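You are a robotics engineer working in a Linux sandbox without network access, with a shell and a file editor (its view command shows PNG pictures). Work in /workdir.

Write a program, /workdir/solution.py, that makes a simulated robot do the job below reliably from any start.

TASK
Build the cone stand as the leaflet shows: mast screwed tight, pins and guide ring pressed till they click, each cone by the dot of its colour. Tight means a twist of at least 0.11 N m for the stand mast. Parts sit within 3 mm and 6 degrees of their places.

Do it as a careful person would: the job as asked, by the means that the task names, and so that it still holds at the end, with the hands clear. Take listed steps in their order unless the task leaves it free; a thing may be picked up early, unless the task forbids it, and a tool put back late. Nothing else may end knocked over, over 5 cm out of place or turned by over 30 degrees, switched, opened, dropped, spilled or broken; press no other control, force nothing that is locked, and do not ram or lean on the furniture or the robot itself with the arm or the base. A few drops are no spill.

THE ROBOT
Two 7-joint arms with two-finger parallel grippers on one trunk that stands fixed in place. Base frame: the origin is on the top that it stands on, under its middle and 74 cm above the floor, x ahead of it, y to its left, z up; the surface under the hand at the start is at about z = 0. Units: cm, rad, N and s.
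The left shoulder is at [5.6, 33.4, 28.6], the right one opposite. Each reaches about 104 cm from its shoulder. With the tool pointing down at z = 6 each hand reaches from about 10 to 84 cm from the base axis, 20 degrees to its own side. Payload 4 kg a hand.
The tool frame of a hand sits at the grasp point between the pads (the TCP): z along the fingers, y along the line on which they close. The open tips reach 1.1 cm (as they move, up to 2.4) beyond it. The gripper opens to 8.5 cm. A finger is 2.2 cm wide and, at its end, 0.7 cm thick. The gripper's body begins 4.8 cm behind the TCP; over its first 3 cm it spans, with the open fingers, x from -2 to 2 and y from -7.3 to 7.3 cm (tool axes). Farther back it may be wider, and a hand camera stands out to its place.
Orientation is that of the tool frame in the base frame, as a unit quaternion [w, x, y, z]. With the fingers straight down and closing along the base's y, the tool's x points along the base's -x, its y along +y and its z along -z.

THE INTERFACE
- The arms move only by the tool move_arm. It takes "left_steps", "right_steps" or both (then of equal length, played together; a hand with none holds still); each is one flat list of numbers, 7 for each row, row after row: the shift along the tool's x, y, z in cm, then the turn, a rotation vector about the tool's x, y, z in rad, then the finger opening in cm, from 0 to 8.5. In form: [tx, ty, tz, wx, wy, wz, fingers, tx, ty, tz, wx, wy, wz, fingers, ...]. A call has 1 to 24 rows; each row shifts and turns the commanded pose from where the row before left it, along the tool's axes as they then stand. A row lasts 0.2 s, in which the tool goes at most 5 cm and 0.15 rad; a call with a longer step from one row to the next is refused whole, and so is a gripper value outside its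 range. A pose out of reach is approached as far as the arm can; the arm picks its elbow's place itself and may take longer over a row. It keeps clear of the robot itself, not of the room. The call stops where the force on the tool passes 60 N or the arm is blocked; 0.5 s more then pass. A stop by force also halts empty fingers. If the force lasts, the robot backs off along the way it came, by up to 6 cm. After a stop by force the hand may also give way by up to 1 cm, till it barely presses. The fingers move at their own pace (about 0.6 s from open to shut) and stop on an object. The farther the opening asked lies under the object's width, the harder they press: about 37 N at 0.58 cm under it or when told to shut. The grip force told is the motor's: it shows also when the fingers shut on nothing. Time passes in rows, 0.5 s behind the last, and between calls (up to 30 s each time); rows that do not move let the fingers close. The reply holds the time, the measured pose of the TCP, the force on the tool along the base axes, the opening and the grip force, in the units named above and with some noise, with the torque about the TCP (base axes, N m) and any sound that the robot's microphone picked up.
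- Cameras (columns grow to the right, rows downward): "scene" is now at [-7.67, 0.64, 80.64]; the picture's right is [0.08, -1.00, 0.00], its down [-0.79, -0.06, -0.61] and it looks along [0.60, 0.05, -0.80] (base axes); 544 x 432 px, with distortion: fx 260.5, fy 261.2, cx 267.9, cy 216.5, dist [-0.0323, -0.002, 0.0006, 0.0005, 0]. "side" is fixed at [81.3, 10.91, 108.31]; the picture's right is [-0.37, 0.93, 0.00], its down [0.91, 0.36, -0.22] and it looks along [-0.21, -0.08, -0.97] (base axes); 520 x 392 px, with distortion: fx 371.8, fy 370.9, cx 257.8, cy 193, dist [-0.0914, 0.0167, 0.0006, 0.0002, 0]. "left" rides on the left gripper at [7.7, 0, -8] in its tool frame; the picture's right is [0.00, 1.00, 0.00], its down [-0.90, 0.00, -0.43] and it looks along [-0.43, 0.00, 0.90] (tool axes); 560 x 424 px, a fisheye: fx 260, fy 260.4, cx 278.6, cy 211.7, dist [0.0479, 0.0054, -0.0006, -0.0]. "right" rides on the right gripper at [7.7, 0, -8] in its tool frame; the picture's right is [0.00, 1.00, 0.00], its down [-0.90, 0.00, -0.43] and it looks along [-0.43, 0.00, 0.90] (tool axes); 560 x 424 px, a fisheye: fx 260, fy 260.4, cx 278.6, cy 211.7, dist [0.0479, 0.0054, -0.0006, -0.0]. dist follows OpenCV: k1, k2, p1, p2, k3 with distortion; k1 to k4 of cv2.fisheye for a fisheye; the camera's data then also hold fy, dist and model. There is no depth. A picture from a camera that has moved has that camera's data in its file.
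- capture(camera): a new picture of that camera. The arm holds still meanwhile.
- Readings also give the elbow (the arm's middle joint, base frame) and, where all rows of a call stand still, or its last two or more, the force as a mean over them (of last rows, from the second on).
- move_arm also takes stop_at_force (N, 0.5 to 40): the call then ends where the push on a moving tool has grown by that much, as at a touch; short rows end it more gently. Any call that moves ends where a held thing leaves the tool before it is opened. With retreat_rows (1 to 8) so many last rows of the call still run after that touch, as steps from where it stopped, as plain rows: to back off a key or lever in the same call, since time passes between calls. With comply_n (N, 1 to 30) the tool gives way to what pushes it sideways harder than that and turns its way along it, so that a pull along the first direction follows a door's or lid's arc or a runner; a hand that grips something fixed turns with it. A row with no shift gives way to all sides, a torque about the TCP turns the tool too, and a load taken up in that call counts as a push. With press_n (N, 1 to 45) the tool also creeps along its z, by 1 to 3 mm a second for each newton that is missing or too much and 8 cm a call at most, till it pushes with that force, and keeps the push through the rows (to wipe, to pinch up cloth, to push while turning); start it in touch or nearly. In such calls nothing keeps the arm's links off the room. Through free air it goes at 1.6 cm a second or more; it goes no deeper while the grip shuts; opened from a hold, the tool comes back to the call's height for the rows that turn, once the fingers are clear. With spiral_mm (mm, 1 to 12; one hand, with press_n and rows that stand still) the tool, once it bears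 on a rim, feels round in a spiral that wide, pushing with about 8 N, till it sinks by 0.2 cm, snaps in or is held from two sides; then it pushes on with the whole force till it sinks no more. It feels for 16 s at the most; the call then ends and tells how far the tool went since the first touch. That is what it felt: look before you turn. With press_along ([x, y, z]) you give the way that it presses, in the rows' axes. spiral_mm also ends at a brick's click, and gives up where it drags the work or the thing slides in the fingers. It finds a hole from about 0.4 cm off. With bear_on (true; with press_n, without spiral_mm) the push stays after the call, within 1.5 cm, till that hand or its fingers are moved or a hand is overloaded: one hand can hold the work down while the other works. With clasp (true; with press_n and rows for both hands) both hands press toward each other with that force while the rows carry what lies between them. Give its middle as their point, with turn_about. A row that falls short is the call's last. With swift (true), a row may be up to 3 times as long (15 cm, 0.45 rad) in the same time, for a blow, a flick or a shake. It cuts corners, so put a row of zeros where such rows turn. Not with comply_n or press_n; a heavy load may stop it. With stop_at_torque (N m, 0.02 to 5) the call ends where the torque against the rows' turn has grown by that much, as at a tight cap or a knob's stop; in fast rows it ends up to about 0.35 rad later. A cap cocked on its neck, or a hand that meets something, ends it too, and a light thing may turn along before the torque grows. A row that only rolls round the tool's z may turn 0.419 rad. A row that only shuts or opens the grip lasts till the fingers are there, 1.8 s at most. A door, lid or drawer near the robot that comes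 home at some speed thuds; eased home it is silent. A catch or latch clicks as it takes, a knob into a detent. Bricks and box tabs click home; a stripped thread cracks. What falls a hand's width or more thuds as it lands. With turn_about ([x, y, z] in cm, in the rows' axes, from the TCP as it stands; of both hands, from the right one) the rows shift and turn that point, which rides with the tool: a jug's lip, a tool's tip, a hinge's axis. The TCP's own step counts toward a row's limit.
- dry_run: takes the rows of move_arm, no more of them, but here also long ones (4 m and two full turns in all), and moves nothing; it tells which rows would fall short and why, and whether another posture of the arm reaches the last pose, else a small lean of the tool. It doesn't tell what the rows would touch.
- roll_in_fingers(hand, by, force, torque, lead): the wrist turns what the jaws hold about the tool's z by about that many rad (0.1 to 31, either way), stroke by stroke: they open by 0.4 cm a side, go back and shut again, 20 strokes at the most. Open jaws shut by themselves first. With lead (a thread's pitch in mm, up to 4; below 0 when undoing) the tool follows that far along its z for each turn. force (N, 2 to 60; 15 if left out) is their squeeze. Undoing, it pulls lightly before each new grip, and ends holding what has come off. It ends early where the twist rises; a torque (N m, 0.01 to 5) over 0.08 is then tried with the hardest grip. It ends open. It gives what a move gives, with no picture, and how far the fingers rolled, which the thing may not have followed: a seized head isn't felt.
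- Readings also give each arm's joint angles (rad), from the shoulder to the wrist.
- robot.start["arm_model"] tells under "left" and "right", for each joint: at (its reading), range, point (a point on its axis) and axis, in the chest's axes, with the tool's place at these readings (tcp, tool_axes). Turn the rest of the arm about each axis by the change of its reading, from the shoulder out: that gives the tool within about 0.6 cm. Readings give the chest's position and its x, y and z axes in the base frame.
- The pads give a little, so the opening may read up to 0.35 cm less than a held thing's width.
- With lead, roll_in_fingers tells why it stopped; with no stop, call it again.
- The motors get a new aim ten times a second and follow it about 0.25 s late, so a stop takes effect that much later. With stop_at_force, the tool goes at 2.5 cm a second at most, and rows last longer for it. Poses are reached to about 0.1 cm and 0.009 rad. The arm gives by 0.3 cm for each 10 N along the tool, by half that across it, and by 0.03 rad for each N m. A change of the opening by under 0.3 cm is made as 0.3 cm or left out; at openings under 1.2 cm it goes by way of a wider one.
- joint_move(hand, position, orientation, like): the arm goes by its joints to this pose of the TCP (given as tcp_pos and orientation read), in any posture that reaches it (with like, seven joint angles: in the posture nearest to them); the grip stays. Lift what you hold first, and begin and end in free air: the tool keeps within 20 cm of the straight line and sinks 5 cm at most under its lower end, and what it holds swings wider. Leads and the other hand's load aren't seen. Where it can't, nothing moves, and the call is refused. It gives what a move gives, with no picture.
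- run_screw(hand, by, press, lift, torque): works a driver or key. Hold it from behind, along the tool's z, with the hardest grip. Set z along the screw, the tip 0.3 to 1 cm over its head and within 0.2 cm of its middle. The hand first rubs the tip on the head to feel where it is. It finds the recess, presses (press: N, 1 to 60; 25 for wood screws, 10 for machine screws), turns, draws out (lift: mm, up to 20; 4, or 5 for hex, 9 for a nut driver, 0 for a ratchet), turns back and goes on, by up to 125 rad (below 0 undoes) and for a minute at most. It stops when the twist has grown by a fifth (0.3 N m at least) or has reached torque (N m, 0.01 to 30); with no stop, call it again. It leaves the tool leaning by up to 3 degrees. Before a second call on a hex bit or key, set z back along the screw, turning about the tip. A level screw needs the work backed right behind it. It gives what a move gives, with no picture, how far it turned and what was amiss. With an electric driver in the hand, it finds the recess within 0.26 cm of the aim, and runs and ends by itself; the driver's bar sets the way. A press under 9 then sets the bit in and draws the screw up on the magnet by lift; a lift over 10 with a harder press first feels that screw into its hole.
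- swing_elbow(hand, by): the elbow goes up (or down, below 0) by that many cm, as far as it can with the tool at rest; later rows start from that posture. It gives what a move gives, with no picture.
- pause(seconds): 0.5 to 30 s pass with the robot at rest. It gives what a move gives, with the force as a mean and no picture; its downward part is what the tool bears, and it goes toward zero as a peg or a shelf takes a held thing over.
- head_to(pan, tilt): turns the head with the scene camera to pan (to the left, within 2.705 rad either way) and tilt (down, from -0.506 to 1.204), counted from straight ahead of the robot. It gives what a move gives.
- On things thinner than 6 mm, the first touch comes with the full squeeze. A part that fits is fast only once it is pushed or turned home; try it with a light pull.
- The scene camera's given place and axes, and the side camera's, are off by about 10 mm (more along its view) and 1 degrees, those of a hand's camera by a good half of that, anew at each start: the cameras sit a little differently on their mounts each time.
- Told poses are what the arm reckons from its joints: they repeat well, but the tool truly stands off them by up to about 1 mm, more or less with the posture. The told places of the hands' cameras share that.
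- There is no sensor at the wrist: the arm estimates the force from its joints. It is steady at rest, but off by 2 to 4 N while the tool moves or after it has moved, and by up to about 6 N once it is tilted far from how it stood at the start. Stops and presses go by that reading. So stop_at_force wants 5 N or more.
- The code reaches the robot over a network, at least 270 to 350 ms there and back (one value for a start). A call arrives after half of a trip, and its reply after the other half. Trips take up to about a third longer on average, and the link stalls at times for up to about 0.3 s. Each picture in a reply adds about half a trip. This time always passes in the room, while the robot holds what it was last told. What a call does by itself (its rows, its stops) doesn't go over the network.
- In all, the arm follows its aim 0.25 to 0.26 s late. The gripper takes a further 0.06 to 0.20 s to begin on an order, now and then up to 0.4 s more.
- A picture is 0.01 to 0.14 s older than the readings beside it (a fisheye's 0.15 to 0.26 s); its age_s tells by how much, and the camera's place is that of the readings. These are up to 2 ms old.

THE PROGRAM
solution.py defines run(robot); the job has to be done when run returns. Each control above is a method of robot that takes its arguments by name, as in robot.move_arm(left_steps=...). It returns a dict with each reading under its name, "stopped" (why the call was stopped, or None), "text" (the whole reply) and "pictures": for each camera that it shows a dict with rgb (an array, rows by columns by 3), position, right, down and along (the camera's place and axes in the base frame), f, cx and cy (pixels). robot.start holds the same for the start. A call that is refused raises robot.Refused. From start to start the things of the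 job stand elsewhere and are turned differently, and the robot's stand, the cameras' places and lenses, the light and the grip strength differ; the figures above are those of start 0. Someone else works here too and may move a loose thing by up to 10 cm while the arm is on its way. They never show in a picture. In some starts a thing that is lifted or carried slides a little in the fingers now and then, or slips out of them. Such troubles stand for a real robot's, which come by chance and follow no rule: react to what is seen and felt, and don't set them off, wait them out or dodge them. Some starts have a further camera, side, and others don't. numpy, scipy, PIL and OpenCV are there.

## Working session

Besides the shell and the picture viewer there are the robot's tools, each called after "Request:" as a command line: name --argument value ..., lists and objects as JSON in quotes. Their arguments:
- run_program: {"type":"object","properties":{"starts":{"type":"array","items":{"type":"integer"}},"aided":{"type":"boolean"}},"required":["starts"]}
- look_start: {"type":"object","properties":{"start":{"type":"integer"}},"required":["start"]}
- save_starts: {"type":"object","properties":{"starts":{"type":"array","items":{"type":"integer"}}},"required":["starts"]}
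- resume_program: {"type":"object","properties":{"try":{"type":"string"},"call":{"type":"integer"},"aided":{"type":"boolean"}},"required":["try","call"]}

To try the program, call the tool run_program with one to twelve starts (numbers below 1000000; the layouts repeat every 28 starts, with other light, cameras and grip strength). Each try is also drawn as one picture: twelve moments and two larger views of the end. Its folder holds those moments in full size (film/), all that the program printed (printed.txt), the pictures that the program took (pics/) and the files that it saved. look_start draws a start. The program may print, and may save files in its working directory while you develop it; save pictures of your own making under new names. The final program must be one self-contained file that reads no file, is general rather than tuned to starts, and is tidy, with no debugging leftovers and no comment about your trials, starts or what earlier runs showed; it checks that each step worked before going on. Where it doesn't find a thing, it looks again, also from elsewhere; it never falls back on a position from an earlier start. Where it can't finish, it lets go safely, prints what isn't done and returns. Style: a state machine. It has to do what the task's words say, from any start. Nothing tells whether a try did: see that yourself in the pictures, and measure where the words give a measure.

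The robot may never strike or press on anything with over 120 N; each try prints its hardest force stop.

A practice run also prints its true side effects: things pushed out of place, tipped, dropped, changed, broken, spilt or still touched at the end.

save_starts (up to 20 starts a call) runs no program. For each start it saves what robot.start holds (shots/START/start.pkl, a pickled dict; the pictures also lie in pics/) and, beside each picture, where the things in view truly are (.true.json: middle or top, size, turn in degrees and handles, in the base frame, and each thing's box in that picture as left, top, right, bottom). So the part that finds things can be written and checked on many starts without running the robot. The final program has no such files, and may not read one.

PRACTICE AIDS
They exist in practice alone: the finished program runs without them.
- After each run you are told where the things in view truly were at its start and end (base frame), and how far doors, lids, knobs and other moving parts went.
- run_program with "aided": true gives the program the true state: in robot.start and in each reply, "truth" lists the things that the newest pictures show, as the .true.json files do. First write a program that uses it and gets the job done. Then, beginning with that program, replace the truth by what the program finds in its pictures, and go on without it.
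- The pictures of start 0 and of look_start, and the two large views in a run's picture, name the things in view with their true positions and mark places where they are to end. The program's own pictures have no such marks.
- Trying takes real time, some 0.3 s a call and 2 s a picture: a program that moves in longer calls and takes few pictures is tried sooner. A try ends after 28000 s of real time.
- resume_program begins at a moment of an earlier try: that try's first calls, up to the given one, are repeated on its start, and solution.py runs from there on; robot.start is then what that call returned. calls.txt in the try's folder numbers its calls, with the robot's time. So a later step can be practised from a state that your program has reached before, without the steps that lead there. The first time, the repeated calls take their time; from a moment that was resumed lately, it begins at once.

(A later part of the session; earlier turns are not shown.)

Request:
run_program --starts '[108,109,112,114,115,116,117,118,119,120]' --aided true

```text
start 108: the program ran to its end; ended at 1073 s after 566 calls; force stops 0; side effects: none; picture: runs/023_start108/film.png
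truly, at the start (base frame, cm): cone stand base middle [47.5, 13.0, 1.7], turned 90.0 degrees; cone holder middle [62.5, -24.9, 2.6], turned 19.0 degrees; red rayon cone middle [44.5, -10.4, 5.5], turned 42.0 degrees; cone holder middle [59.8, -18.1, 2.6], turned 1.0 degrees; yellow rayon cone middle [53.9, -26.6, 5.5], turned -164.0 degrees; cone holder middle [59.7, -10.5, 2.6], turned 1.0 degrees; green rayon cone middle [52.8, -1.9, 5.5], turned 91.0 degrees; cone holder middle [59.6, -2.9, 2.6], turned 1.0 degrees; blue rayon cone middle [51.2, -19.1, 5.5], turned 130.0 degrees; spool pin middle [55.0, 52.2, 5.2], turned 4.0 degrees; spool pin middle [50.8, 51.9, 5.2], turned 4.0 degrees; spool pin middle [46.6, 51.6, 5.2], turned 4.0 degrees; spool pin middle [42.4, 51.4, 5.2], turned 4.0 degrees; stand mast middle [61.8, 41.3, 2.1], turned -176.0 degrees; guide ring middle [47.8, 36.6, 1.8], turned 174.0 degrees; cone stand leaflet middle [21.6, 1.8, 13.3], turned 75.0 degrees
truly, at the end (base frame, cm): cone stand base middle [47.3, 13.0, 1.7], turned 90.0 degrees; cone holder middle [62.5, -24.9, 2.6], turned 19.0 degrees; red rayon cone middle [44.5, -10.4, 5.5], turned 42.0 degrees; cone holder middle [59.8, -18.1, 2.6], turned 1.0 degrees; yellow rayon cone middle [53.9, -26.6, 5.5], turned -164.0 degrees; cone holder middle [52.3, 8.0, 4.2], turned -89.0 degrees; green rayon cone middle [52.8, -1.9, 5.5], turned 91.0 degrees; cone holder middle [52.3, 18.0, 4.2], turned -42.0 degrees; blue rayon cone middle [51.2, -19.1, 5.5], turned 130.0 degrees; spool pin middle [52.3, 8.1, 5.0], turned 5.0 degrees; spool pin middle [42.3, 8.0, 5.0], turned 150.0 degrees; spool pin middle [42.3, 18.0, 5.0], turned 95.0 degrees; spool pin middle [52.3, 18.0,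 5.0], turned 14.0 degrees; stand mast middle [47.3, 13.0, 12.9], turned -10.0 degrees; guide ring middle [47.8, 36.6, 1.8], turned 174.0 degrees; pink daisy t-shirt middle [30.4, -41.3, 3.2], its own corners (two of the hem, then the upper outer ends) [[30.0, -33.4, 0.1], [30.8, -40.6, 0.1], [20.6, -46.2, 0.1], [38.1, -35.8, 0.1]], the middle of its top edge [28.2, -49.7, 0.5], 21% lying open
478s [218] DROP pin at [52.52, 17.97, 6.91]
482s [219] align: the left arm was stopped: dropped on purpose
654s [310] carry: the pin has left the fingers
755s [368] DROP holder at [52.28, 18.11, 14.42]
759s [369] align: the holder has left the fingers
837s [417] approach: the holder is not where it was
870s [438] approach: the holder is not where it was
903s [459] approach: the holder is not where it was
936s [480] approach: the holder is not where it was
969s [501] approach: the holder is not where it was
1002s [522] approach: the holder is not where it was
1035s [543] approach: the holder is not where it was
1068s [564] approach: the holder is not where it was
1073s [566] Not done: holder, holder, yellow cone, green cone, blue cone, red cone, guide ring

start 109: the program ran to its end; ended at 1329 s after 703 calls; force stops 0; side effects: none; picture: runs/023_start109/film.png
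truly, at the start (base frame, cm): cone stand base middle [48.0, 14.2, 1.7], turned 88.0 degrees; cone holder middle [59.2, -25.4, 2.6], turned 3.0 degrees; red rayon cone middle [44.1, -9.6, 5.5], turned 0.0 degrees; cone holder middle [58.8, -17.8, 2.6], turned 3.0 degrees; yellow rayon cone middle [48.8, -26.2, 5.5], turned 3.0 degrees; cone holder middle [60.0, -9.4, 2.6], turned -99.0 degrees; green rayon cone middle [47.5, -2.8, 5.5], turned 3.0 degrees; cone holder middle [58.7, -0.7, 2.6], turned 102.0 degrees; blue rayon cone middle [49.6, -19.3, 5.5], turned -12.0 degrees; spool pin middle [58.1, 52.2, 5.2], turned -2.0 degrees; spool pin middle [53.9, 52.4, 5.2], turned -2.0 degrees; spool pin middle [49.7, 52.6, 5.2], turned -2.0 degrees; spool pin middle [45.5, 52.8, 5.2], turned -2.0 degrees; stand mast middle [63.7, 40.6, 2.1], turned 178.0 degrees; guide ring middle [51.0, 37.5, 1.8], turned -2.0 degrees; stand parts tray middle [54.7, 41.9, 1.0], turned 88.0 degrees
truly, at the end (base frame, cm): cone stand base middle [47.7, 14.3, 1.7], turned 88.0 degrees; cone holder middle [42.9, 19.4, 4.2], turned 137.0 degrees; red rayon cone middle [52.5, 9.1, 7.4], turned 28.0 degrees; cone holder middle [42.6, 9.4, 4.2], turned -175.0 degrees; yellow rayon cone middle [52.7, 19.2, 7.4], turned 16.0 degrees; cone holder middle [52.5, 9.1, 4.2], turned -161.0 degrees; green rayon cone middle [42.8, 19.3, 7.4], turned -133.0 degrees; cone holder middle [52.8, 19.1, 4.2], turned 163.0 degrees; blue rayon cone middle [42.5, 9.4, 7.4], turned 151.0 degrees; spool pin middle [42.6, 9.4, 5.0], turned 179.0 degrees; spool pin middle [42.9, 19.4, 5.0], turned 162.0 degrees; spool pin middle [52.6, 9.1, 5.0], turned -5.0 degrees; spool pin middle [52.9, 19.1, 5.0],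 turned -5.0 degrees; stand mast middle [47.7, 14.3, 12.9], turned 111.0 degrees; guide ring middle [47.7, 14.3, 23.6], turned 179.0 degrees; pink daisy t-shirt middle [30.4, -41.3, 3.2], its own corners (two of the hem, then the upper outer ends) [[30.0, -33.4, 0.1], [30.8, -40.6, 0.1], [20.6, -46.2, 0.1], [38.1, -35.8, 0.1]], the middle of its top edge [28.2, -49.7, 0.5], 21% lying open
176s [122] DROP mast at [57.82, 23.49, 13.95]
182s heard thud in hand_over
182s [123] hand_over: the mast has left the fingers
479s [233] DROP pin at [56.43, 41.12, 9.63]
482s [234] carry: the pin has left the fingers
763s [387] DROP holder at [57.91, 6.53, 11.89]
768s [388] carry: the holder has left the fingers
1223s [639] DROP ring at [48.09, 26.7, 23.85]
1227s [640] carry: the guide ring has left the fingers
1328s [703] The cone stand is built.

start 112: the program ran to its end; ended at 1563 s after 755 calls; force stops 0; side effects: none; picture: runs/023_start112/film.png
truly, at the start (base frame, cm): cone stand base middle [60.1, 3.2, 1.7], turned 160.0 degrees; cone holder middle [60.1, -38.5, 2.6], turned 1.0 degrees; red rayon cone middle [49.3, -23.4, 5.5], turned 1.0 degrees; cone holder middle [63.2, -32.6, 2.6], turned -176.0 degrees; yellow rayon cone middle [49.6, -39.0, 5.5], turned 1.0 degrees; cone holder middle [55.1, -30.0, 2.6], turned 36.0 degrees; green rayon cone middle [49.2, -15.6, 5.5], turned 1.0 degrees; cone holder middle [58.5, -16.9, 2.6], turned 168.0 degrees; blue rayon cone middle [44.8, -30.7, 5.5], turned -144.0 degrees; spool pin middle [56.5, 42.5, 5.2], turned 0.0 degrees; spool pin middle [52.3, 42.5, 5.2], turned 0.0 degrees; spool pin middle [48.1, 42.5, 5.2], turned 0.0 degrees; spool pin middle [43.9, 42.5, 5.2], turned 0.0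 degrees; stand mast middle [62.6, 31.1, 2.1], turned -180.0 degrees; guide ring middle [50.0, 27.5, 1.8], turned 0.0 degrees; stand parts tray middle [53.5, 32.0, 1.0], turned 90.0 degrees
truly, at the end (base frame, cm): cone stand base middle [54.5, 1.3, 1.7], turned 154.0 degrees; cone holder middle [61.1, 3.7, 4.2], turned -70.0 degrees; red rayon cone middle [61.0, 3.7, 7.4], turned 95.0 degrees; cone holder middle [56.9, -5.4, 4.2], turned 168.0 degrees; yellow rayon cone middle [52.2, 8.0, 7.4], turned 171.0 degrees; cone holder middle [47.8, -1.0, 4.2], turned -110.0 degrees; green rayon cone middle [47.8, -1.0, 7.4], turned 50.0 degrees; cone holder middle [52.2, 8.0, 4.2], turned -158.0 degrees; blue rayon cone middle [56.8, -5.5, 7.4], turned -78.0 degrees; spool pin middle [61.2, 3.6, 5.0], turned -25.0 degrees; spool pin middle [56.8, -5.4, 5.0], turned -25.0 degrees; spool pin middle [52.2, 8.0, 5.0], turned 154.0 degrees; spool pin middle [47.8, -1.0, 5.0], turned 65.0 degrees; stand mast middle [54.5, 1.3, 12.9], turned 36.0 degrees; guide ring middle [54.5, 1.3, 23.6], turned 154.0 degrees; pink daisy t-shirt middle [30.4, -51.3, 3.2], its own corners (two of the hem, then the upper outer ends) [[30.0, -43.4, 0.1], [30.8, -50.6, 0.1], [20.6, -56.2, 0.1], [38.1, -45.8, 0.1]], the middle of its top edge [28.2, -59.7, 0.5], 21% lying open
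201s [130] DROP mast at [60.72, 26.15, 10.7]
205s heard thud in hand_over
205s [131] hand_over: the mast has left the fingers
316s [193] steady: the free hand does not meet the base
320s [196] examine: the base is not where it was
604s [273] DROP pin at [50.53, 28.08, 11.49]
608s [274] carry: the pin has left the fingers
689s heard snap in insert
756s heard snap in insert
1055s [492] DROP holder at [56.89, -5.34, 14.49]
1058s [493] align: the holder has left the fingers
1212s [576] DROP cone at [51.8, -19.37, 23.09]
1217s [577] carry: the red cone has left the fingers
1563s [755] The cone stand is built.

start 114: the program ran to its end; ended at 1100 s after 554 calls; force stops 0; side effects: none; picture: runs/023_start114/film.png
truly, at the start (base frame, cm): cone stand base middle [51.1, -4.7, 1.7], turned 89.0 degrees; cone holder middle [60.8, -44.8, 2.6], turned -86.0 degrees; red rayon cone middle [45.7, -27.4, 5.5], turned -175.0 degrees; cone holder middle [59.6, -36.0, 2.6], turned 2.0 degrees; yellow rayon cone middle [48.7, -45.8, 5.5], turned -65.0 degrees; cone holder middle [62.1, -29.1, 2.6], turned -123.0 degrees; green rayon cone middle [48.6, -19.7, 5.5], turned -77.0 degrees; cone holder middle [57.0, -19.8, 2.6], turned 12.0 degrees; blue rayon cone middle [49.1, -36.5, 5.5], turned 2.0 degrees; spool pin middle [55.6, 36.4, 5.2], turned -8.0 degrees; spool pin middle [51.5, 37.0, 5.2], turned -8.0 degrees; spool pin middle [47.3, 37.6, 5.2], turned -8.0 degrees; spool pin middle [43.2, 38.2, 5.2], turned -8.0 degrees; stand mast middle [59.9, 24.2, 2.1], turned 172.0 degrees; guide ring middle [47.0, 22.5, 1.8], turned -8.0 degrees; stand parts tray middle [51.1, 26.4, 1.0], turned 82.0 degrees
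truly, at the end (base frame, cm): cone stand base middle [50.9, -4.5, 1.7], turned 89.0 degrees; cone holder middle [60.8, -44.8, 2.6], turned -86.0 degrees; red rayon cone middle [45.7, -27.4, 5.5], turned -175.0 degrees; cone holder middle [59.6, -36.0, 2.6], turned 2.0 degrees; yellow rayon cone middle [48.7, -45.8, 5.5], turned -65.0 degrees; cone holder middle [62.1, -29.1, 2.6], turned -123.0 degrees; green rayon cone middle [48.1, -21.3, 5.5], turned -71.0 degrees; cone holder middle [57.3, -19.9, 2.6], turned 11.0 degrees; blue rayon cone middle [49.1, -36.5, 5.5], turned 2.0 degrees; spool pin middle [55.9, -9.6, 5.0], turned 7.0 degrees; spool pin middle [45.9, -9.5, 5.0], turned -11.0 degrees; spool pin middle [56.0, 0.4, 5.0], turned 9.0 degrees; spool pin middle [40.3, 26.0, 1.2], turned 4.0 degrees; stand mast middle [50.9, -4.5, 12.9], turned -97.0 degrees; guide ring middle [47.0, 22.5, 1.8], turned -8.0 degrees; pink daisy t-shirt middle [30.4, -56.3, 3.2], its own corners (two of the hem, then the upper outer ends) [[30.0, -48.4, 0.1], [30.8, -55.6, 0.1], [20.6, -61.2, 0.1], [38.1, -50.8, 0.1]], the middle of its top edge [28.2, -64.7, 0.5], 21% lying open
185s [124] DROP mast at [52.01, 6.93, 19.97]
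189s heard thud in hand_over
189s [125] hand_over: the mast has left the fingers
224s [148] grasp: the fingers closed to 0.0 cm, not on the mast
301s heard thud in hand_over
301s [190] hand_over: the right arm was stopped: stopped in row 12 (left hand): the held thing left the tool; the commanded pose is now the measured one
599s [295] DROP pin at [45.54, 30.68, 13.55]
604s [296] carry: the pin has left the fingers
836s [418] examine: the base is not where it was
871s [435] examine: the base is not where it was
905s [452] examine: the base is not where it was
940s [469] examine: the base is not where it was
974s [486] examine: the base is not where it was
985s heard thud in relocate
985s [491] relocate: the pin has left the fingers
1047s [529] examine: the base is not where it was
1081s [546] examine: the base is not where it was
1100s [554] Not done: pin, holder, holder, holder, holder, green cone, blue cone, red cone, yellow cone, guide ring

start 115: the program ran to its end; ended at 1387 s after 714 calls; force stops 0; side effects: none; picture: runs/023_start115/film.png
truly, at the start (base frame, cm): cone stand base middle [59.5, -5.6, 1.7], turned -89.0 degrees; cone holder middle [55.1, -45.7, 2.6], turned -60.0 degrees; red rayon cone middle [52.9, -30.5, 5.5], turned 177.0 degrees; cone holder middle [58.5, -39.2, 2.6], turned -8.0 degrees; yellow rayon cone middle [47.0, -45.5, 5.5], turned -8.0 degrees; cone holder middle [59.5, -31.6, 2.6], turned -8.0 degrees; green rayon cone middle [50.2, -22.3, 5.5], turned -8.0 degrees; cone holder middle [58.7, -23.2, 2.6], turned 178.0 degrees; blue rayon cone middle [50.3, -37.4, 5.5], turned 88.0 degrees; spool pin middle [56.6, 33.3, 5.2], turned -3.0 degrees; spool pin middle [52.4, 33.5, 5.2], turned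 -3.0 degrees; spool pin middle [48.2, 33.7, 5.2], turned -3.0 degrees; spool pin middle [44.0, 33.9, 5.2], turned -3.0 degrees; stand mast middle [62.1, 21.6, 2.1], turned 177.0 degrees; guide ring middle [49.3, 18.6, 1.8], turned -3.0 degrees; stand parts tray middle [53.1, 22.9, 1.0], turned 87.0 degrees
truly, at the end (base frame, cm): cone stand base middle [59.2, -5.5, 1.7], turned -89.0 degrees; cone holder middle [64.2, -0.4, 4.2], turned 28.0 degrees; red rayon cone middle [54.2, -0.6, 7.4], turned -2.0 degrees; cone holder middle [54.4, -10.6, 4.2], turned -52.0 degrees; yellow rayon cone middle [54.4, -10.6, 7.4], turned 98.0 degrees; cone holder middle [54.2, -0.6, 4.2], turned 68.0 degrees; green rayon cone middle [64.3, -10.3, 7.4], turned 76.0 degrees; cone holder middle [64.3, -10.4, 4.2], turned 159.0 degrees; blue rayon cone middle [64.2, -0.5, 7.4], turned -76.0 degrees; spool pin middle [54.3, -10.6, 5.0], turned -18.0 degrees; spool pin middle [64.2, -0.4, 5.0], turned -3.0 degrees; spool pin middle [64.3, -10.4, 5.0], turned 29.0 degrees; spool pin middle [54.2, -0.6, 5.0], turned 1.0 degrees; stand mast middle [59.2, -5.5, 12.9], turned -24.0 degrees; guide ring middle [59.2, -5.5, 23.6], turned -89.0 degrees; pink daisy t-shirt middle [30.4, -61.3, 3.2], its own corners (two of the hem, then the upper outer ends) [[30.0, -53.4, 0.1], [30.8, -60.6, 0.1], [20.6, -66.2, 0.1], [38.1, -55.8, 0.1]], the middle of its top edge [28.2, -69.7, 0.5], 21% lying open
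450s [209] DROP pin at [52.0, 18.86, 15.52]
455s heard thud in carry
455s [210] carry: the pin has left the fingers
764s [374] DROP holder at [61.09, -17.81, 13.7]
768s [375] carry: the holder has left the fingers
1034s [528] DROP cone at [64.29, -10.45, 18.91]
1038s heard thud in align
1038s [529] align: the green cone has left the fingers
1262s [647] DROP ring at [52.47, 10.69, 17.89]
1266s [648] carry: the guide ring has left the fingers
1387s [714] The cone stand is built.

start 116: the program ran to its end; ended at 1989 s after 1043 calls; force stops 0; side effects: none; picture: runs/023_start116/film.png
truly, at the start (base frame, cm): cone stand base middle [47.6, 3.6, 1.7], turned 89.0 degrees; cone holder middle [61.7, -38.6, 2.6], turned 91.0 degrees; red rayon cone middle [49.8, -21.7, 5.5], turned -6.0 degrees; cone holder middle [55.8, -29.9, 2.6], turned 178.0 degrees; yellow rayon cone middle [44.1, -36.0, 5.5], turned 175.0 degrees; cone holder middle [60.3, -23.0, 2.6], turned -6.0 degrees; green rayon cone middle [50.7, -14.0, 5.5], turned -6.0 degrees; cone holder middle [57.1, -15.2, 2.6], turned 67.0 degrees; blue rayon cone middle [49.0, -29.5, 5.5], turned -6.0 degrees; spool pin middle [56.1, 43.1, 5.2], turned -6.0 degrees; spool pin middle [52.0, 43.5, 5.2], turned -6.0 degrees; spool pin middle [47.8, 44.0, 5.2], turned -6.0 degrees; spool pin middle [43.6, 44.4, 5.2], turned -6.0 degrees; stand mast middle [61.0, 31.1, 2.1], turned 174.0 degrees; guide ring middle [46.8, 30.6, 1.8], turned 142.0 degrees; stand parts tray middle [52.0, 33.0, 1.0], turned 84.0 degrees
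truly, at the end (base frame, cm): cone stand base middle [53.2, 5.2, 1.7], turned 88.0 degrees; cone holder middle [58.2, 10.4, 5.8], turned -62.0 degrees; red rayon cone middle [49.8, -21.7, 5.5], turned -6.0 degrees; cone holder middle [55.8, -29.9, 2.6], turned 178.0 degrees; yellow rayon cone middle [44.1, -36.0, 5.5], turned 175.0 degrees; cone holder middle [60.3, -23.0, 2.6], turned -6.0 degrees; green rayon cone middle [33.1, -24.9, 5.0], turned 106.0 degrees; cone holder middle [59.5, 7.3, 3.2], turned 30.0 degrees; blue rayon cone middle [49.0, -29.5, 5.5], turned -6.0 degrees; spool pin middle [48.1, 0.4, 4.4], turned -77.0 degrees; spool pin middle [58.3, 10.3, 5.0], turned 38.0 degrees; spool pin middle [58.1, 0.1, 5.0], turned -9.0 degrees; spool pin middle [48.4, 10.4, 5.0], turned 158.0 degrees; stand mast middle [53.2, 5.2, 12.9], turned 89.0 degrees; guide ring middle [46.7, 30.7, 1.8], turned 142.0 degrees; pink daisy t-shirt middle [30.4, -51.3, 3.2], its own corners (two of the hem, then the upper outer ends) [[30.0, -43.4, 0.1], [30.8, -50.6, 0.1], [20.6, -56.2, 0.1], [38.1, -45.8, 0.1]], the middle of its top edge [28.2, -59.7, 0.5], 21% lying open
380s [180] tighten: the mast does not stand on its stud
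449s [214] approach: the mast is not where it was
626s [310] choose: no mast is found within reach
694s [364] choose: no mast is found within reach
825s [451] examine: the base is not where it was
1083s [527] DROP pin at [58.55, 17.39, 10.2]
1088s [528] carry: the left arm was stopped: dropped on purpose
1092s [531] carry: the pin has left the fingers
1281s heard snap in insert
1305s [646] grasp: the fingers closed to 1.6 cm, not on the pin
1436s [718] DROP holder at [60.1, 5.4, 22.84]
1444s heard thud in carry
1444s [719] carry: the holder has left the fingers
1713s [881] insert: the holder does not go down to its seat
1744s [895] insert: the holder does not go down to its seat
1771s [906] insert: the holder does not go down to its seat
1906s [994] insert: the holder does not go down to its seat
1908s [996] examine: the base is not where it was
1971s [1033] insert: the holder does not go down to its seat
1972s [1035] examine: the base is not where it was
1988s [1043] Not done: holder, holder, holder, holder, green cone, blue cone, red cone, yellow cone, guide ring

start 117: the program ran to its end; ended at 449 s after 287 calls; force stops 0; side effects: none; picture: runs/023_start117/film.png
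truly, at the start (base frame, cm): cone stand base middle [49.9, -6.1, 1.7], turned 90.0 degrees; cone holder middle [59.3, -46.4, 2.6], turned -3.0 degrees; red rayon cone middle [45.1, -29.5, 5.5], turned 122.0 degrees; cone holder middle [62.5, -38.9, 2.6], turned 166.0 degrees; yellow rayon cone middle [52.4, -47.5, 5.5], turned 72.0 degrees; cone holder middle [60.1, -31.2, 2.6], turned -3.0 degrees; green rayon cone middle [50.1, -22.8, 5.5], turned -3.0 degrees; cone holder middle [58.2, -23.4, 2.6], turned -93.0 degrees; blue rayon cone middle [46.6, -38.5, 5.5], turned 154.0 degrees; spool pin middle [55.7, 32.3, 5.2], turned -10.0 degrees; spool pin middle [51.5, 33.0, 5.2], turned -10.0 degrees; spool pin middle [47.4, 33.7, 5.2], turned -10.0 degrees; spool pin middle [43.2, 34.5, 5.2], turned -10.0 degrees; stand mast middle [59.6, 20.0, 2.1], turned 170.0 degrees; guide ring middle [46.0, 20.3, 1.8], turned -3.0 degrees; stand parts tray middle [50.9, 22.5, 1.0], turned 80.0 degrees
truly, at the end (base frame, cm): cone stand base middle [49.9, -6.1, 1.7], turned 90.0 degrees; cone holder middle [59.3, -46.4, 2.6], turned -3.0 degrees; red rayon cone middle [45.1, -29.5, 5.5], turned 122.0 degrees; cone holder middle [62.5, -38.9, 2.6], turned 166.0 degrees; yellow rayon cone middle [52.4, -47.5, 5.5], turned 72.0 degrees; cone holder middle [60.1, -31.2, 2.6], turned -3.0 degrees; green rayon cone middle [50.1, -22.8, 5.5], turned -3.0 degrees; cone holder middle [58.2, -23.4, 2.6], turned -93.0 degrees; blue rayon cone middle [46.6, -38.5, 5.5], turned 154.0 degrees; spool pin middle [55.7, 32.3, 5.2], turned -10.0 degrees; spool pin middle [51.5, 33.0, 5.2], turned -10.0 degrees; spool pin middle [47.4, 33.7, 5.2], turned -10.0 degrees; spool pin middle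 [43.3, 34.5, 5.2], turned -10.0 degrees; stand mast middle [57.7, 14.5, 1.6], turned 112.0 degrees; guide ring middle [46.1, 20.3, 1.8], turned -3.0 degrees; pink daisy t-shirt middle [30.4, -61.3, 3.2], its own corners (two of the hem, then the upper outer ends) [[30.0, -53.4, 0.1], [30.8, -60.6, 0.1], [20.6, -66.2, 0.1], [38.1, -55.8, 0.1]], the middle of its top edge [28.2, -69.7, 0.5], 21% lying open
184s [124] DROP mast at [57.04, 14.96, 12.68]
190s heard thud in hand_over
190s [125] hand_over: the mast has left the fingers
224s [147] grasp: the fingers met something on their way to the mast
260s [170] grasp: the fingers met something on their way to the mast
297s [193] grasp: the fingers met something on their way to the mast
334s [216] grasp: the fingers met something on their way to the mast
370s [239] grasp: the fingers met something on their way to the mast
407s [262] grasp: the fingers met something on their way to the mast
444s [285] grasp: the fingers met something on their way to the mast
449s [287] Not done: mast, pin, pin, pin, pin, holder, holder, holder, holder, yellow cone, green cone, blue cone, red cone, guide ring

start 118: the program ran to its end; ended at 1355 s after 713 calls; force stops 0; side effects: none; picture: runs/023_start118/film.png
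truly, at the start (base frame, cm): cone stand base middle [49.0, 7.9, 1.7], turned 96.0 degrees; cone holder middle [55.4, -32.4, 2.6], turned -171.0 degrees; red rayon cone middle [43.3, -16.9, 5.5], turned -113.0 degrees; cone holder middle [57.8, -24.2, 2.6], turned 4.0 degrees; yellow rayon cone middle [48.0, -32.9, 5.5], turned 4.0 degrees; cone holder middle [57.2, -16.6, 2.6], turned 4.0 degrees; green rayon cone middle [48.4, -8.6, 5.5], turned 59.0 degrees; cone holder middle [56.6, -9.0, 2.6], turned 4.0 degrees; blue rayon cone middle [49.9, -24.0, 5.5], turned -76.0 degrees; spool pin middle [54.9, 46.7, 5.2], turned -3.0 degrees; spool pin middle [50.7, 46.9, 5.2], turned -3.0 degrees; spool pin middle [46.5, 47.1, 5.2], turned -3.0 degrees; spool pin middle [42.3, 47.3, 5.2], turned -3.0 degrees; stand mast middle [60.3, 35.0, 2.1], turned 177.0 degrees; guide ring middle [46.7, 29.3, 1.8], turned 174.0 degrees; cone stand leaflet middle [20.6, 3.7, 13.3], turned 104.0 degrees
truly, at the end (base frame, cm): cone stand base middle [48.9, 7.9, 1.7], turned 96.0 degrees; cone holder middle [55.4, -32.4, 2.6], turned -171.0 degrees; red rayon cone middle [43.3, -16.9, 5.5], turned -113.0 degrees; cone holder middle [57.8, -24.2, 2.6], turned 4.0 degrees; yellow rayon cone middle [48.0, -32.9, 5.5], turned 4.0 degrees; cone holder middle [57.2, -16.6, 2.6], turned 4.0 degrees; green rayon cone middle [28.0, -24.9, 5.0], turned 95.0 degrees; cone holder middle [33.0, 35.1, 2.1], turned -161.0 degrees; blue rayon cone middle [49.9, -24.0, 5.5], turned -76.0 degrees; spool pin middle [54.4, 3.5, 5.0], turned 2.0 degrees; spool pin middle [43.5, 12.4, 5.0], turned 169.0 degrees; spool pin middle [48.4, 36.5, 4.9], turned -137.0 degrees; spool pin middle [53.4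, 13.4, 5.0], turned -28.0 degrees; stand mast middle [48.9, 7.9, 12.9], turned -87.0 degrees; guide ring middle [46.6, 29.2, 1.8], turned 174.0 degrees; pink daisy t-shirt middle [30.4, -46.3, 3.2], its own corners (two of the hem, then the upper outer ends) [[30.0, -38.4, 0.1], [30.8, -45.6, 0.1], [20.6, -51.2, 0.1], [38.1, -40.8, 0.1]], the middle of its top edge [28.2, -54.7, 0.5], 21% lying open
220s [144] DROP mast at [50.57, 3.77, 24.61]
225s [145] carry: the mast has left the fingers
411s [244] choose: no mast is found within reach
754s [388] DROP pin at [49.94, 30.33, 9.38]
758s [389] carry: the pin has left the fingers
944s [492] enter: the pin does not go in
979s [513] choose: no pin is found within reach
1084s [586] examine: the base is not where it was
1119s [603] examine: the base is not where it was
1154s [620] examine: the base is not where it was
1190s [637] examine: the base is not where it was
1226s [654] examine: the base is not where it was
1261s [671] examine: the base is not where it was
1296s [688] examine: the base is not where it was
1331s [705] examine: the base is not where it was
1355s [713] Not done: pin, holder, holder, holder, holder, yellow cone, green cone, blue cone, red cone, guide ring

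start 119: the program ran to its end; ended at 1267 s after 668 calls; force stops 0; side effects: none; picture: runs/023_start119/film.png
truly, at the start (base frame, cm): cone stand base middle [50.5, 3.2, 1.7], turned 93.0 degrees; cone holder middle [59.0, -38.5, 2.6], turned -135.0 degrees; red rayon cone middle [48.1, -24.4, 5.5], turned 168.0 degrees; cone holder middle [64.2, -28.3, 2.6], turned 164.0 degrees; yellow rayon cone middle [49.0, -38.8, 5.5], turned 128.0 degrees; cone holder middle [59.7, -21.6, 2.6], turned 8.0 degrees; green rayon cone middle [49.3, -14.0, 5.5], turned -159.0 degrees; cone holder middle [58.6, -14.1, 2.6], turned 8.0 degrees; blue rayon cone middle [50.4, -30.7, 5.5], turned 8.0 degrees; spool pin middle [55.9, 43.7, 5.2], turned -8.0 degrees; spool pin middle [51.8, 44.3, 5.2], turned -8.0 degrees; spool pin middle [47.6, 44.9, 5.2], turned -8.0 degrees; spool pin middle [43.4, 45.5, 5.2], turned -8.0 degrees; stand mast middle [60.3, 31.6, 2.1], turned 172.0 degrees; guide ring middle [47.3, 29.8, 1.8], turned -8.0 degrees; cone stand leaflet middle [20.0, -6.0, 13.3], turned 85.0 degrees
truly, at the end (base frame, cm): cone stand base middle [50.4, 3.3, 1.7], turned 93.0 degrees; cone holder middle [55.6, -1.4, 4.2], turned -102.0 degrees; red rayon cone middle [55.6, -1.5, 7.4], turned 68.0 degrees; cone holder middle [55.2, 8.6, 4.2], turned -134.0 degrees; yellow rayon cone middle [55.3, 8.6, 7.4], turned -34.0 degrees; cone holder middle [45.2, 8.1, 4.2], turned 26.0 degrees; green rayon cone middle [45.1, 8.0, 7.4], turned 9.0 degrees; cone holder middle [45.7, -2.0, 4.2], turned -109.0 degrees; blue rayon cone middle [45.8, -2.1, 7.4], turned -169.0 degrees; spool pin middle [45.2, 8.1, 5.0], turned 101.0 degrees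; spool pin middle [45.7, -1.9, 5.0], turned -19.0 degrees; spool pin middle [55.2, 8.6, 5.0], turned 20.0 degrees; spool pin middle [55.7, -1.4, 5.0], turned 41.0 degrees; stand mast middle [50.4, 3.3, 12.9], turned -119.0 degrees; guide ring middle [50.4, 3.3, 23.6], turned 3.0 degrees; pink daisy t-shirt middle [30.4, -51.3, 3.2], its own corners (two of the hem, then the upper outer ends) [[30.0, -43.4, 0.1], [30.8, -50.6, 0.1], [20.6, -56.2, 0.1], [38.1, -45.8, 0.1]], the middle of its top edge [28.2, -59.7, 0.5], 21% lying open
187s [125] DROP mast at [52.05, 6.97, 20.04]
190s heard thud in hand_over
190s [126] hand_over: the mast has left the fingers
516s [240] DROP pin at [55.41, 8.51, 6.97]
519s [241] align: the left arm was stopped: dropped on purpose
763s [367] DROP holder at [63.52, -25.42, 12.03]
766s [368] carry: the holder has left the fingers
1162s [603] DROP ring at [48.4, 21.14, 17.73]
1166s [604] carry: the guide ring has left the fingers
1267s [668] The cone stand is built.

start 120: the program ran to its end; ended at 1226 s after 798 calls; force stops 0; side effects: cones mast on the floor; picture: runs/023_start120/film.png
truly, at the start (base frame, cm): cone stand base middle [49.1, -2.2, 1.7], turned 33.0 degrees; cone holder middle [22.9, -37.4, 2.6], turned -16.0 degrees; red rayon cone middle [25.5, -16.0, 5.5], turned -45.0 degrees; cone holder middle [27.4, -28.9, 2.6], turned -45.0 degrees; yellow rayon cone middle [16.2, -30.5, 5.5], turned 67.0 degrees; cone holder middle [30.9, -22.7, 2.6], turned 8.0 degrees; green rayon cone middle [31.0, -10.5, 5.5], turned -45.0 degrees; cone holder middle [37.4, -16.3, 2.6], turned -18.0 degrees; blue rayon cone middle [18.9, -18.6, 5.5], turned -128.0 degrees; spool pin middle [78.9,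 24.4, 5.2], turned -50.0 degrees; spool pin middle [76.2, 27.7, 5.2], turned -50.0 degrees; spool pin middle [73.5, 30.9, 5.2], turned -50.0 degrees; spool pin middle [70.8, 34.1, 5.2], turned -50.0 degrees; stand mast middle [74.1, 12.5, 2.1], turned 130.0 degrees; guide ring middle [64.7, 21.5, 1.8], turned -121.0 degrees; cone stand leaflet middle [32.3, 30.7, 13.3], turned 36.0 degrees
truly, at the end (base frame, cm): cone stand base middle [54.5, -6.5, 1.7], turned 34.0 degrees; cone holder middle [22.9, -37.4, 2.6], turned -16.0 degrees; red rayon cone middle [25.5, -16.0, 5.5], turned -45.0 degrees; cone holder middle [27.4, -28.9, 2.6], turned -45.0 degrees; yellow rayon cone middle [16.2, -30.5, 5.5], turned 67.0 degrees; cone holder middle [30.9, -22.7, 2.6], turned 8.0 degrees; green rayon cone middle [31.0, -10.5, 5.5], turned -45.0 degrees; cone holder middle [37.4, -16.3, 2.6], turned -18.0 degrees; blue rayon cone middle [18.9, -18.6, 5.5], turned -128.0 degrees; spool pin middle [78.9, 24.4, 5.2], turned -50.0 degrees; spool pin middle [76.2, 27.6, 5.2], turned -50.0 degrees; spool pin middle [73.5, 30.9, 5.2], turned -50.0 degrees; spool pin middle [70.8, 34.1, 5.2], turned -50.0 degrees; stand mast middle [40.3, -47.4, -63.4], turned -140.0 degrees; guide ring middle [64.7, 21.4, 1.8], turned -121.0 degrees; cone stand leaflet middle [32.3, 30.7, 13.3], turned 36.0 degrees
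256s [158] steady: the free hand does not meet the base
260s [161] examine: the base is not where it was
297s [177] DROP mast at [41.74, -45.1, 30.37]
301s heard thud in carry
301s [178] carry: the mast has left the fingers
490s [313] choose: no mast is found within reach
673s [434] choose: no mast is found within reach
850s [555] choose: no mast is found within reach
1030s [676] choose: no mast is found within reach
1206s [795] choose: no mast is found within reach
1226s [798] Not done: mast, pin, pin, pin, pin, holder, holder, holder, holder, green cone, blue cone, red cone, yellow cone, guide ring
```

```bash
cd /workdir && cp sol.py solution.py; for r in 112 120; do echo == $r; n=$(grep -n "steady: the free" runs/023_start$r/dev.txt | head -1 | cut -d: -f1); sed -n "$((n-6)),$((n+16))p" runs/023_start$r/dev.txt | cut -c1-200; done; echo == 116; n=$(grep -n "tighten: the" runs/023_start116/dev.txt | head -1 | cut -d: -f1); sed -n "$((n-22)),$((n+45))p" runs/023_start116/dev.txt | cut -c1-200
```

```text
== 112
      fit_held mast x2 share 0.72  moved [0.05, 0.01, 0.0] [0.0, -0.1, -0.1] ERR [-0.05, -0.01, 0.12] tilt 43/43 was ERR [-0.07, -0.01, 0.12] 
   281s [178] cpu  1.8 hand_over op 2.16 in hand [-0.11, -0.05, 18.68] axis [0.003, 0.003, -1.0] base [60.06, 3.24, 0.0] 70.3
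   294s [183] cpu  0.0 carry 
      fit_held mast x2 share 0.83  moved [0.03, 0.0, 0.06] [-0.1, -0.2, -0.0] ERR [-0.07, 0.04, 0.08] tilt 0/0 was ERR [-0.07, 0.01, 0.02] 
   306s [190] cpu  0.8 examine op 2.16 in hand [-0.13, -0.03, 18.62] axis [0.007, 0.002, -1.0] base [60.05, 3.24, 0.0] 70.3
   316s [193] cpu  0.0 steady 
!! steady: the free hand does not meet the base
   319s [194] cpu  0.0 recover 
   320s [196] cpu  0.0 examine op 2.16 in hand [-0.13, -0.03, 18.62] axis [0.007, 0.002, -1.0] base [60.05, 3.24, 0.0] 70.3
!! examine: the base is not where it was
   326s [198] cpu  0.0 recover 
   351s [209] cpu  0.4 relocate base [54.66, 1.46, 0.0] 65.2 leaflet [17.1, -1.5, 0.0] 94
   365s [214] cpu  0.3 carry 
      fit_held mast x2 share 0.81  moved [0.05, -0.02, 0.0] [-0.1, -0.2, -0.0] ERR [-0.02, 0.06, 0.14] tilt 0/0 was ERR [-0.05, 0.07, 0.14] 
   377s [221] cpu  0.9 examine op 2.16 in hand [-0.18, -0.0, 18.62] axis [0.01, 0.001, -1.0] base [54.62, 1.43, 0.0] 65.3
      [224]  {'stop_at_force': 6} touch  
   390s [227] cpu  0.1 steady 
      [228]     at [0.04, -0.09, 4.1] ax [0.002, 0.005] F [0.5, -0.1, -0.5] op 2.16
      [229]     at [-0.02, 0.04, 4.1] ax [0.002, 0.005] F [-0.3, -0.1, -1.6] op 2.16
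   393s [229] cpu  0.0 align 
      [230]  {'stop_at_force': 6} touch  at [-0.03, -0.0, 2.96] ax [0.002, 0.003] F [0.9, -0.7, 0.7] op 2.16
      [231]  {'press_n': 12}   at [0.02, -0.02, 2.95] ax [-0.002, 0.005] F [3.6, 0.7, 10.9] op 2.16
      [232]  {'press_n': 9, 'spiral_mm': 3} stopped in row 6 (right hand): it sank and bears again, or is held from two sides; the commanded pose is now the measured one  at [-0.08, -0.07, 2.93] ax [-
== 120
      fit_held mast x2 share 0.53  moved [0.0, 0.06, 0.0] [0.1, -0.0, -0.0] ERR [-0.11, -0.32, -0.08] tilt 44/44 was ERR [-0.11, -0.37, -0.07] 
   219s [143] cpu  1.2 hand_over op 2.15 in hand [0.07, -0.04, 18.75] axis [-0.004, -0.001, -1.0] base [49.23, -2.18, 0.0] 32.8
   232s [148] cpu  0.2 carry 
      fit_held mast x2 share 0.77  moved [-0.34, 0.36, -0.05] [0.7, 0.7, 0.0] ERR [0.11, -0.06, 0.02] tilt 1/1 was ERR [0.32, -0.29, 0.06] 
   246s [155] cpu  1.2 examine op 2.15 in hand [0.56, 0.01, 18.79] axis [-0.022, -0.002, -1.0] base [49.24, -2.19, 0.0] 32.8
   256s [158] cpu  0.7 steady 
!! steady: the free hand does not meet the base
   259s [159] cpu  0.0 recover 
   260s [161] cpu  0.0 examine op 2.15 in hand [0.56, 0.01, 18.79] axis [-0.022, -0.002, -1.0] base [49.24, -2.19, 0.0] 32.8
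!! examine: the base is not where it was
   266s [163] cpu  0.0 recover 
   292s [174] cpu  0.8 relocate base [54.5, -6.46, 0.0] 33.5 leaflet [32.5, 32.4, 0.0] 35
!! DROP mast at [41.74, -45.1, 30.37]
      [178]   dropped on purpose thud 
   301s [178] cpu  0.4 carry 
!! carry: the mast has left the fingers
   301s [178] cpu  0.0 recover 
   490s [313] cpu 36.6 survey 13: red  [25.5, -16.0, 5.4] | yell [16.2, -30.5, 5.5] | gree [31.1, -10.5, 5.5] | blue [18.9, -18.6, 5.4] | guid [64.6, 21.4, 1.7] | pin [73.5, 30.8, 5.2] | pin [78.9, 24
   490s [313] cpu  0.0 choose mast at [74.14, 12.49, 2.06] left cost 0.6 lean 90 -> [54.5, -6.46, 2.3]
!! choose: no mast is found within reach
   510s [314] cpu  0.0 recover 
   673s [434] cpu 24.5 survey 13: red  [25.5, -15.9, 5.5] | yell [16.2, -30.4, 5.5] | gree [31.1, -10.5, 5.6] | blue [18.9, -18.5, 5.5] | guid [64.7, 21.4, 1.7] | pin [73.5, 30.8, 5.2] | pin [78.9, 24
   673s [434] cpu  0.0 choose mast at [74.14, 12.49, 2.06] left cost 0.6 lean 90 -> [54.5, -6.46, 2.3]
== 116
   186s [123] cpu  0.0 grasp op 1.56 in hand [-10.15, -0.01, 1.44] axis [1.0, 0.001, 0.002] base [47.58, 3.55, 0.0] 88.5
DROPS [np.str_('holder'), np.str_('ring'), np.str_('pin'), np.str_('cone')]
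      fit_held mast x2 share 0.75  moved [-0.01, 0.11, 0.06] [0.3, 0.0, 0.0] ERR [-0.04, -0.07, 0.06] tilt 45/45 was ERR [-0.04, -0.14, 0.04] 
      fit_held mast x2 share 0.74  moved [-0.0, -0.0, -0.1] [-0.3, 0.0, 0.0] ERR [-0.05, -0.02, 0.08] tilt 45/45 was ERR [-0.06, -0.05, 0.14] 
   217s [141] cpu  1.6 hand_over op 2.2 in hand [-0.05, 0.04, 18.79] axis [0.002, -0.003, -1.0] base [47.58, 3.55, 0.0] 88.5
   231s [146] cpu  0.0 carry 
      fit_held mast x2 share 0.87  moved [0.01, -0.03, -0.01] [-0.1, -0.0, -0.0] ERR [0.04, -0.0, 0.07] tilt 0/1 was ERR [0.03, 0.0, 0.07] 
   242s [153] cpu  0.8 examine op 2.2 in hand [-0.08, 0.02, 18.8] axis [0.004, -0.001, -1.0] base [47.57, 3.56, 0.0] 88.4
      [156]  {'stop_at_force': 6} touch  
   256s [159] cpu  0.1 steady 
      [160]     at [-0.04, -0.01, 4.08] ax [0.002, -0.001] F [1.6, 0.8, -0.5] op 2.2
   257s [160] cpu  0.0 align 
      [161]  {'stop_at_force': 6}   at [-0.04, 0.06, 2.66] ax [0.002, -0.001] F [2.1, -0.8, 0.6] op 2.2
   261s [161] cpu  0.0 enter 
      [162]  {'stop_at_force': 6}   at [-0.01, 0.04, 2.0] ax [0.002, -0.001] F [3.8, -0.2, 0.5] op 2.2
   262s [162] cpu  0.0 insert 
      [163]  {'press_n': 8, 'stop_at_torque': 0.22}   at [0.06, 0.15, 1.83] ax [0.001, -0.006] F [2.1, 0.0, 6.3] op 2.16
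   270s [164] cpu  0.0 start_thread 
      [169] roll_in_fingers    rolled 6.493
      [173] roll_in_fingers    rolled 6.493
      [178] roll_in_fingers  the grip shut on nothing  rolled 4.538
   380s [180] cpu  0.4 tighten base [47.57, 3.56, 0.0] 88.4
!! tighten: the mast does not stand on its stud
   387s [182] cpu  0.0 recover 
   438s [209] cpu  1.6 survey 14: red  [49.9, -21.7, 5.6] | yell [44.0, -36.0, 5.5] | gree [50.7, -14.0, 5.5] | blue [49.0, -29.5, 5.5] | guid [46.8, 30.6, 1.8] | pin [56.1, 43.0, 5.2] | pin [52.0, 43
   438s [209] cpu  0.1 choose mast at [47.57, 3.56, 12.95] right cost 0.1 lean 0 -> [47.57, 3.56, 2.3]
      fit_resting mast x1 share 0.10  moved [-0.08, 0.24, 0.0] [-0.0, 0.0, 0.0] ERR [-7.91, 10.01, 10.85] tilt 0/96 was ERR [-7.83, 9.76, 10.85] 
   449s [214] cpu  0.2 approach [47.57, 3.56, 12.95]
!! approach: the mast is not where it was
   449s [214] cpu  0.0 recover 
   501s [241] cpu  2.5 survey 14: red  [49.8, -21.7, 5.6] | yell [44.1, -35.8, 5.7] | gree [50.7, -14.0, 5.5] | blue [48.9, -29.5, 5.5] | guid [46.8, 30.6, 1.8] | pin [56.1, 43.0, 5.2] | pin [52.0, 43
   501s [241] cpu  0.5 choose green cone at [50.68, -13.96, 5.52] left cost 0.5 lean 0 -> [47.57, 3.56, 2.3] SET [33.0, -25.0, 10.18]
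      fit_resting green cone x1 share 0.71  moved [-0.02, -0.04, -0.0] [-0.0, -0.0, -0.0] ERR [-0.04, -0.0, 0.02] tilt 0/0 was ERR [-0.02, 0.04, 0.02] 
   519s [248] cpu  0.1 approach [50.66, -14.0, 5.52]
   529s [253] cpu  0.0 grasp op 3.8 in hand [0.02, -0.0, 8.72] axis [0.0, 0.0, -1.0] base [47.57, 3.56, 0.0] 88.4
      [257]  {'stop_at_force': 6} touch  
   544s [259] cpu  0.2 set_aside 
   572s [277] cpu  3.1 survey 14: red  [49.8, -21.7, 5.5] | yell [44.0, -36.0, 5.6] | blue [49.0, -29.5, 5.5] | guid [46.8, 30.6, 1.8] | pin [56.1, 43.0, 5.2] | pin [52.0, 43.5, 5.2] | pin [47.7, 44.1
   572s [277] cpu  0.5 choose holder at [57.08, -15.16, 2.59] right cost 0.1 lean 0 -> [47.57, 3.56, 2.3] SET [33.0, -35.0, 5.71]
      fit_resting holder x1 share 0.89  moved [0.01, -0.0, -0.0] [0.0, 0.0, -0.0] ERR [-0.01, 0.04, -0.01] tilt 0/0 was ERR [-0.02, 0.04, -0.01] 
   580s [281] cpu  0.2 approach [57.09, -15.16, 2.59]
   590s [288] cpu  0.0 grasp op 2.32 in hand [-0.07, 0.01, 4.28] axis [-0.0, -0.003, -1.0] base [47.57, 3.56, 0.0] 88.4
      [292]  {'stop_at_force': 6} touch  
   604s [294] cpu  0.4 set_aside 
   626s [310] cpu  2.3 survey 14: red  [49.8, -21.7, 5.5] | yell [44.0, -36.0, 5.5] | blue [49.0, -29.5, 5.5] | guid [46.8, 30.6, 1.8] | pin [56.1, 43.0, 5.2] | pin [52.0, 43.5, 5.2] | pin [47.7, 44.1
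   626s [310] cpu  0.1 choose holder at [57.09, -15.16, 2.59] right cost 0.1 lean 0 -> [47.57, 3.56, 2.3] SET [33.0, -35.0, 5.71]
!! choose: no mast is found within reach
   626s [310] cpu  0.0 recover 
   694s [364] cpu  4.1 survey 14: red  [49.8, -21.7, 5.5] | yell [44.0, -36.0, 5.6] | blue [49.0, -29.5, 5.5] | guid [46.7, 30.6, 1.7] | pin [56.1, 43.1, 5.1] | pin [52.0, 43.6, 5.1] | pin [47.8, 44.0
   694s [364] cpu  0.1 choose holder at [57.09, -15.16, 2.59] right cost 0.1 lean 0 -> [47.57, 3.56, 2.3] SET [33.0, -35.0, 5.71]
!! choose: no mast is found within reach
   694s [364] cpu  0.0 recover 
   763s [418] cpu  3.7 survey 14: red  [49.8, -21.7, 5.5] | yell [44.0, -36.0, 5.6] | blue [49.0, -29.5, 5.6] | guid [46.7, 30.6, 1.7] | pin [56.1, 43.1, 5.1] | pin [52.0, 43.5, 5.1] | pin [47.8, 44.0
   763s [418] cpu  0.1 choose mast at [55.48, -6.14, 2.18] left cost 4.1 lean 101 -> [47.57, 3.56, 2.3]
      fit_resting mast x1 share 0.83  moved [-0.06, -0.13, -0.01] [-0.0, -0.0, 0.4] ERR [0.04, -0.02, 0.07] tilt 96/96 was ERR [0.08, 0.06, 0.08] 
   773s [422] cpu  0.3 approach [55.44, -6.22, 2.17]
   783s [427] cpu  0.0 grasp op 1.56 in hand [-10.2, -0.02, 0.38] axis [0.981, 0.002, 0.196] base [47.57, 3.56, 0.0] 88.4
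      fit_held mast x2 share 0.77  moved [-0.02, -0.14, -0.08] [-0.1, -0.0, 0.1] ERR [-0.09, -0.13, 0.05] tilt 45/45 was ERR [-0.09, 0.0, 0.12] 
      fit_held mast x2 share 0.79  moved [-0.04, 0.04, -0.04] [-0.1, 0.1, 0.1] ERR [-0.05, -0.05, 0.08] tilt 45/45 was ERR [-0.05, -0.11, 0.1] 
   810s [444] cpu  1.7 hand_over op 2.16 in hand [0.09, -0.05, 18.81] axis [0.003, 0.002, -1.0] base [47.57, 3.56, 0.0] 88.4
   824s [449] cpu  0.0 carry 
   825s [451] cpu  0.0 examine op 2.16 in hand [0.09, -0.05, 18.81] axis [0.003, 0.002, -1.0] base [47.57, 3.56, 0.0] 88.4
!! examine: the base is not where it was
   828s [452] cpu  0.0 recover 
   846s [461] cpu  0.2 relocate base [53.59, 5.15, 0.0] 88.7 leaflet [18.3, 3.5, 0.0] 95
   859s [466] cpu  0.3 carry 
      fit_held mast x2 share 0.88  moved [0.0, 0.06, -0.04] [0.2, 0.1, 0.0] ERR [0.05, 0.07, 0.05] tilt 0/0 was ERR [0.04, 0.04, 0.09] 
   871s [473] cpu  0.8 examine op 2.16 in hand [0.13, 0.0, 18.85] axis [0.0, 0.0, -1.0] base [53.52, 5.12, 0.0] 88.7
```

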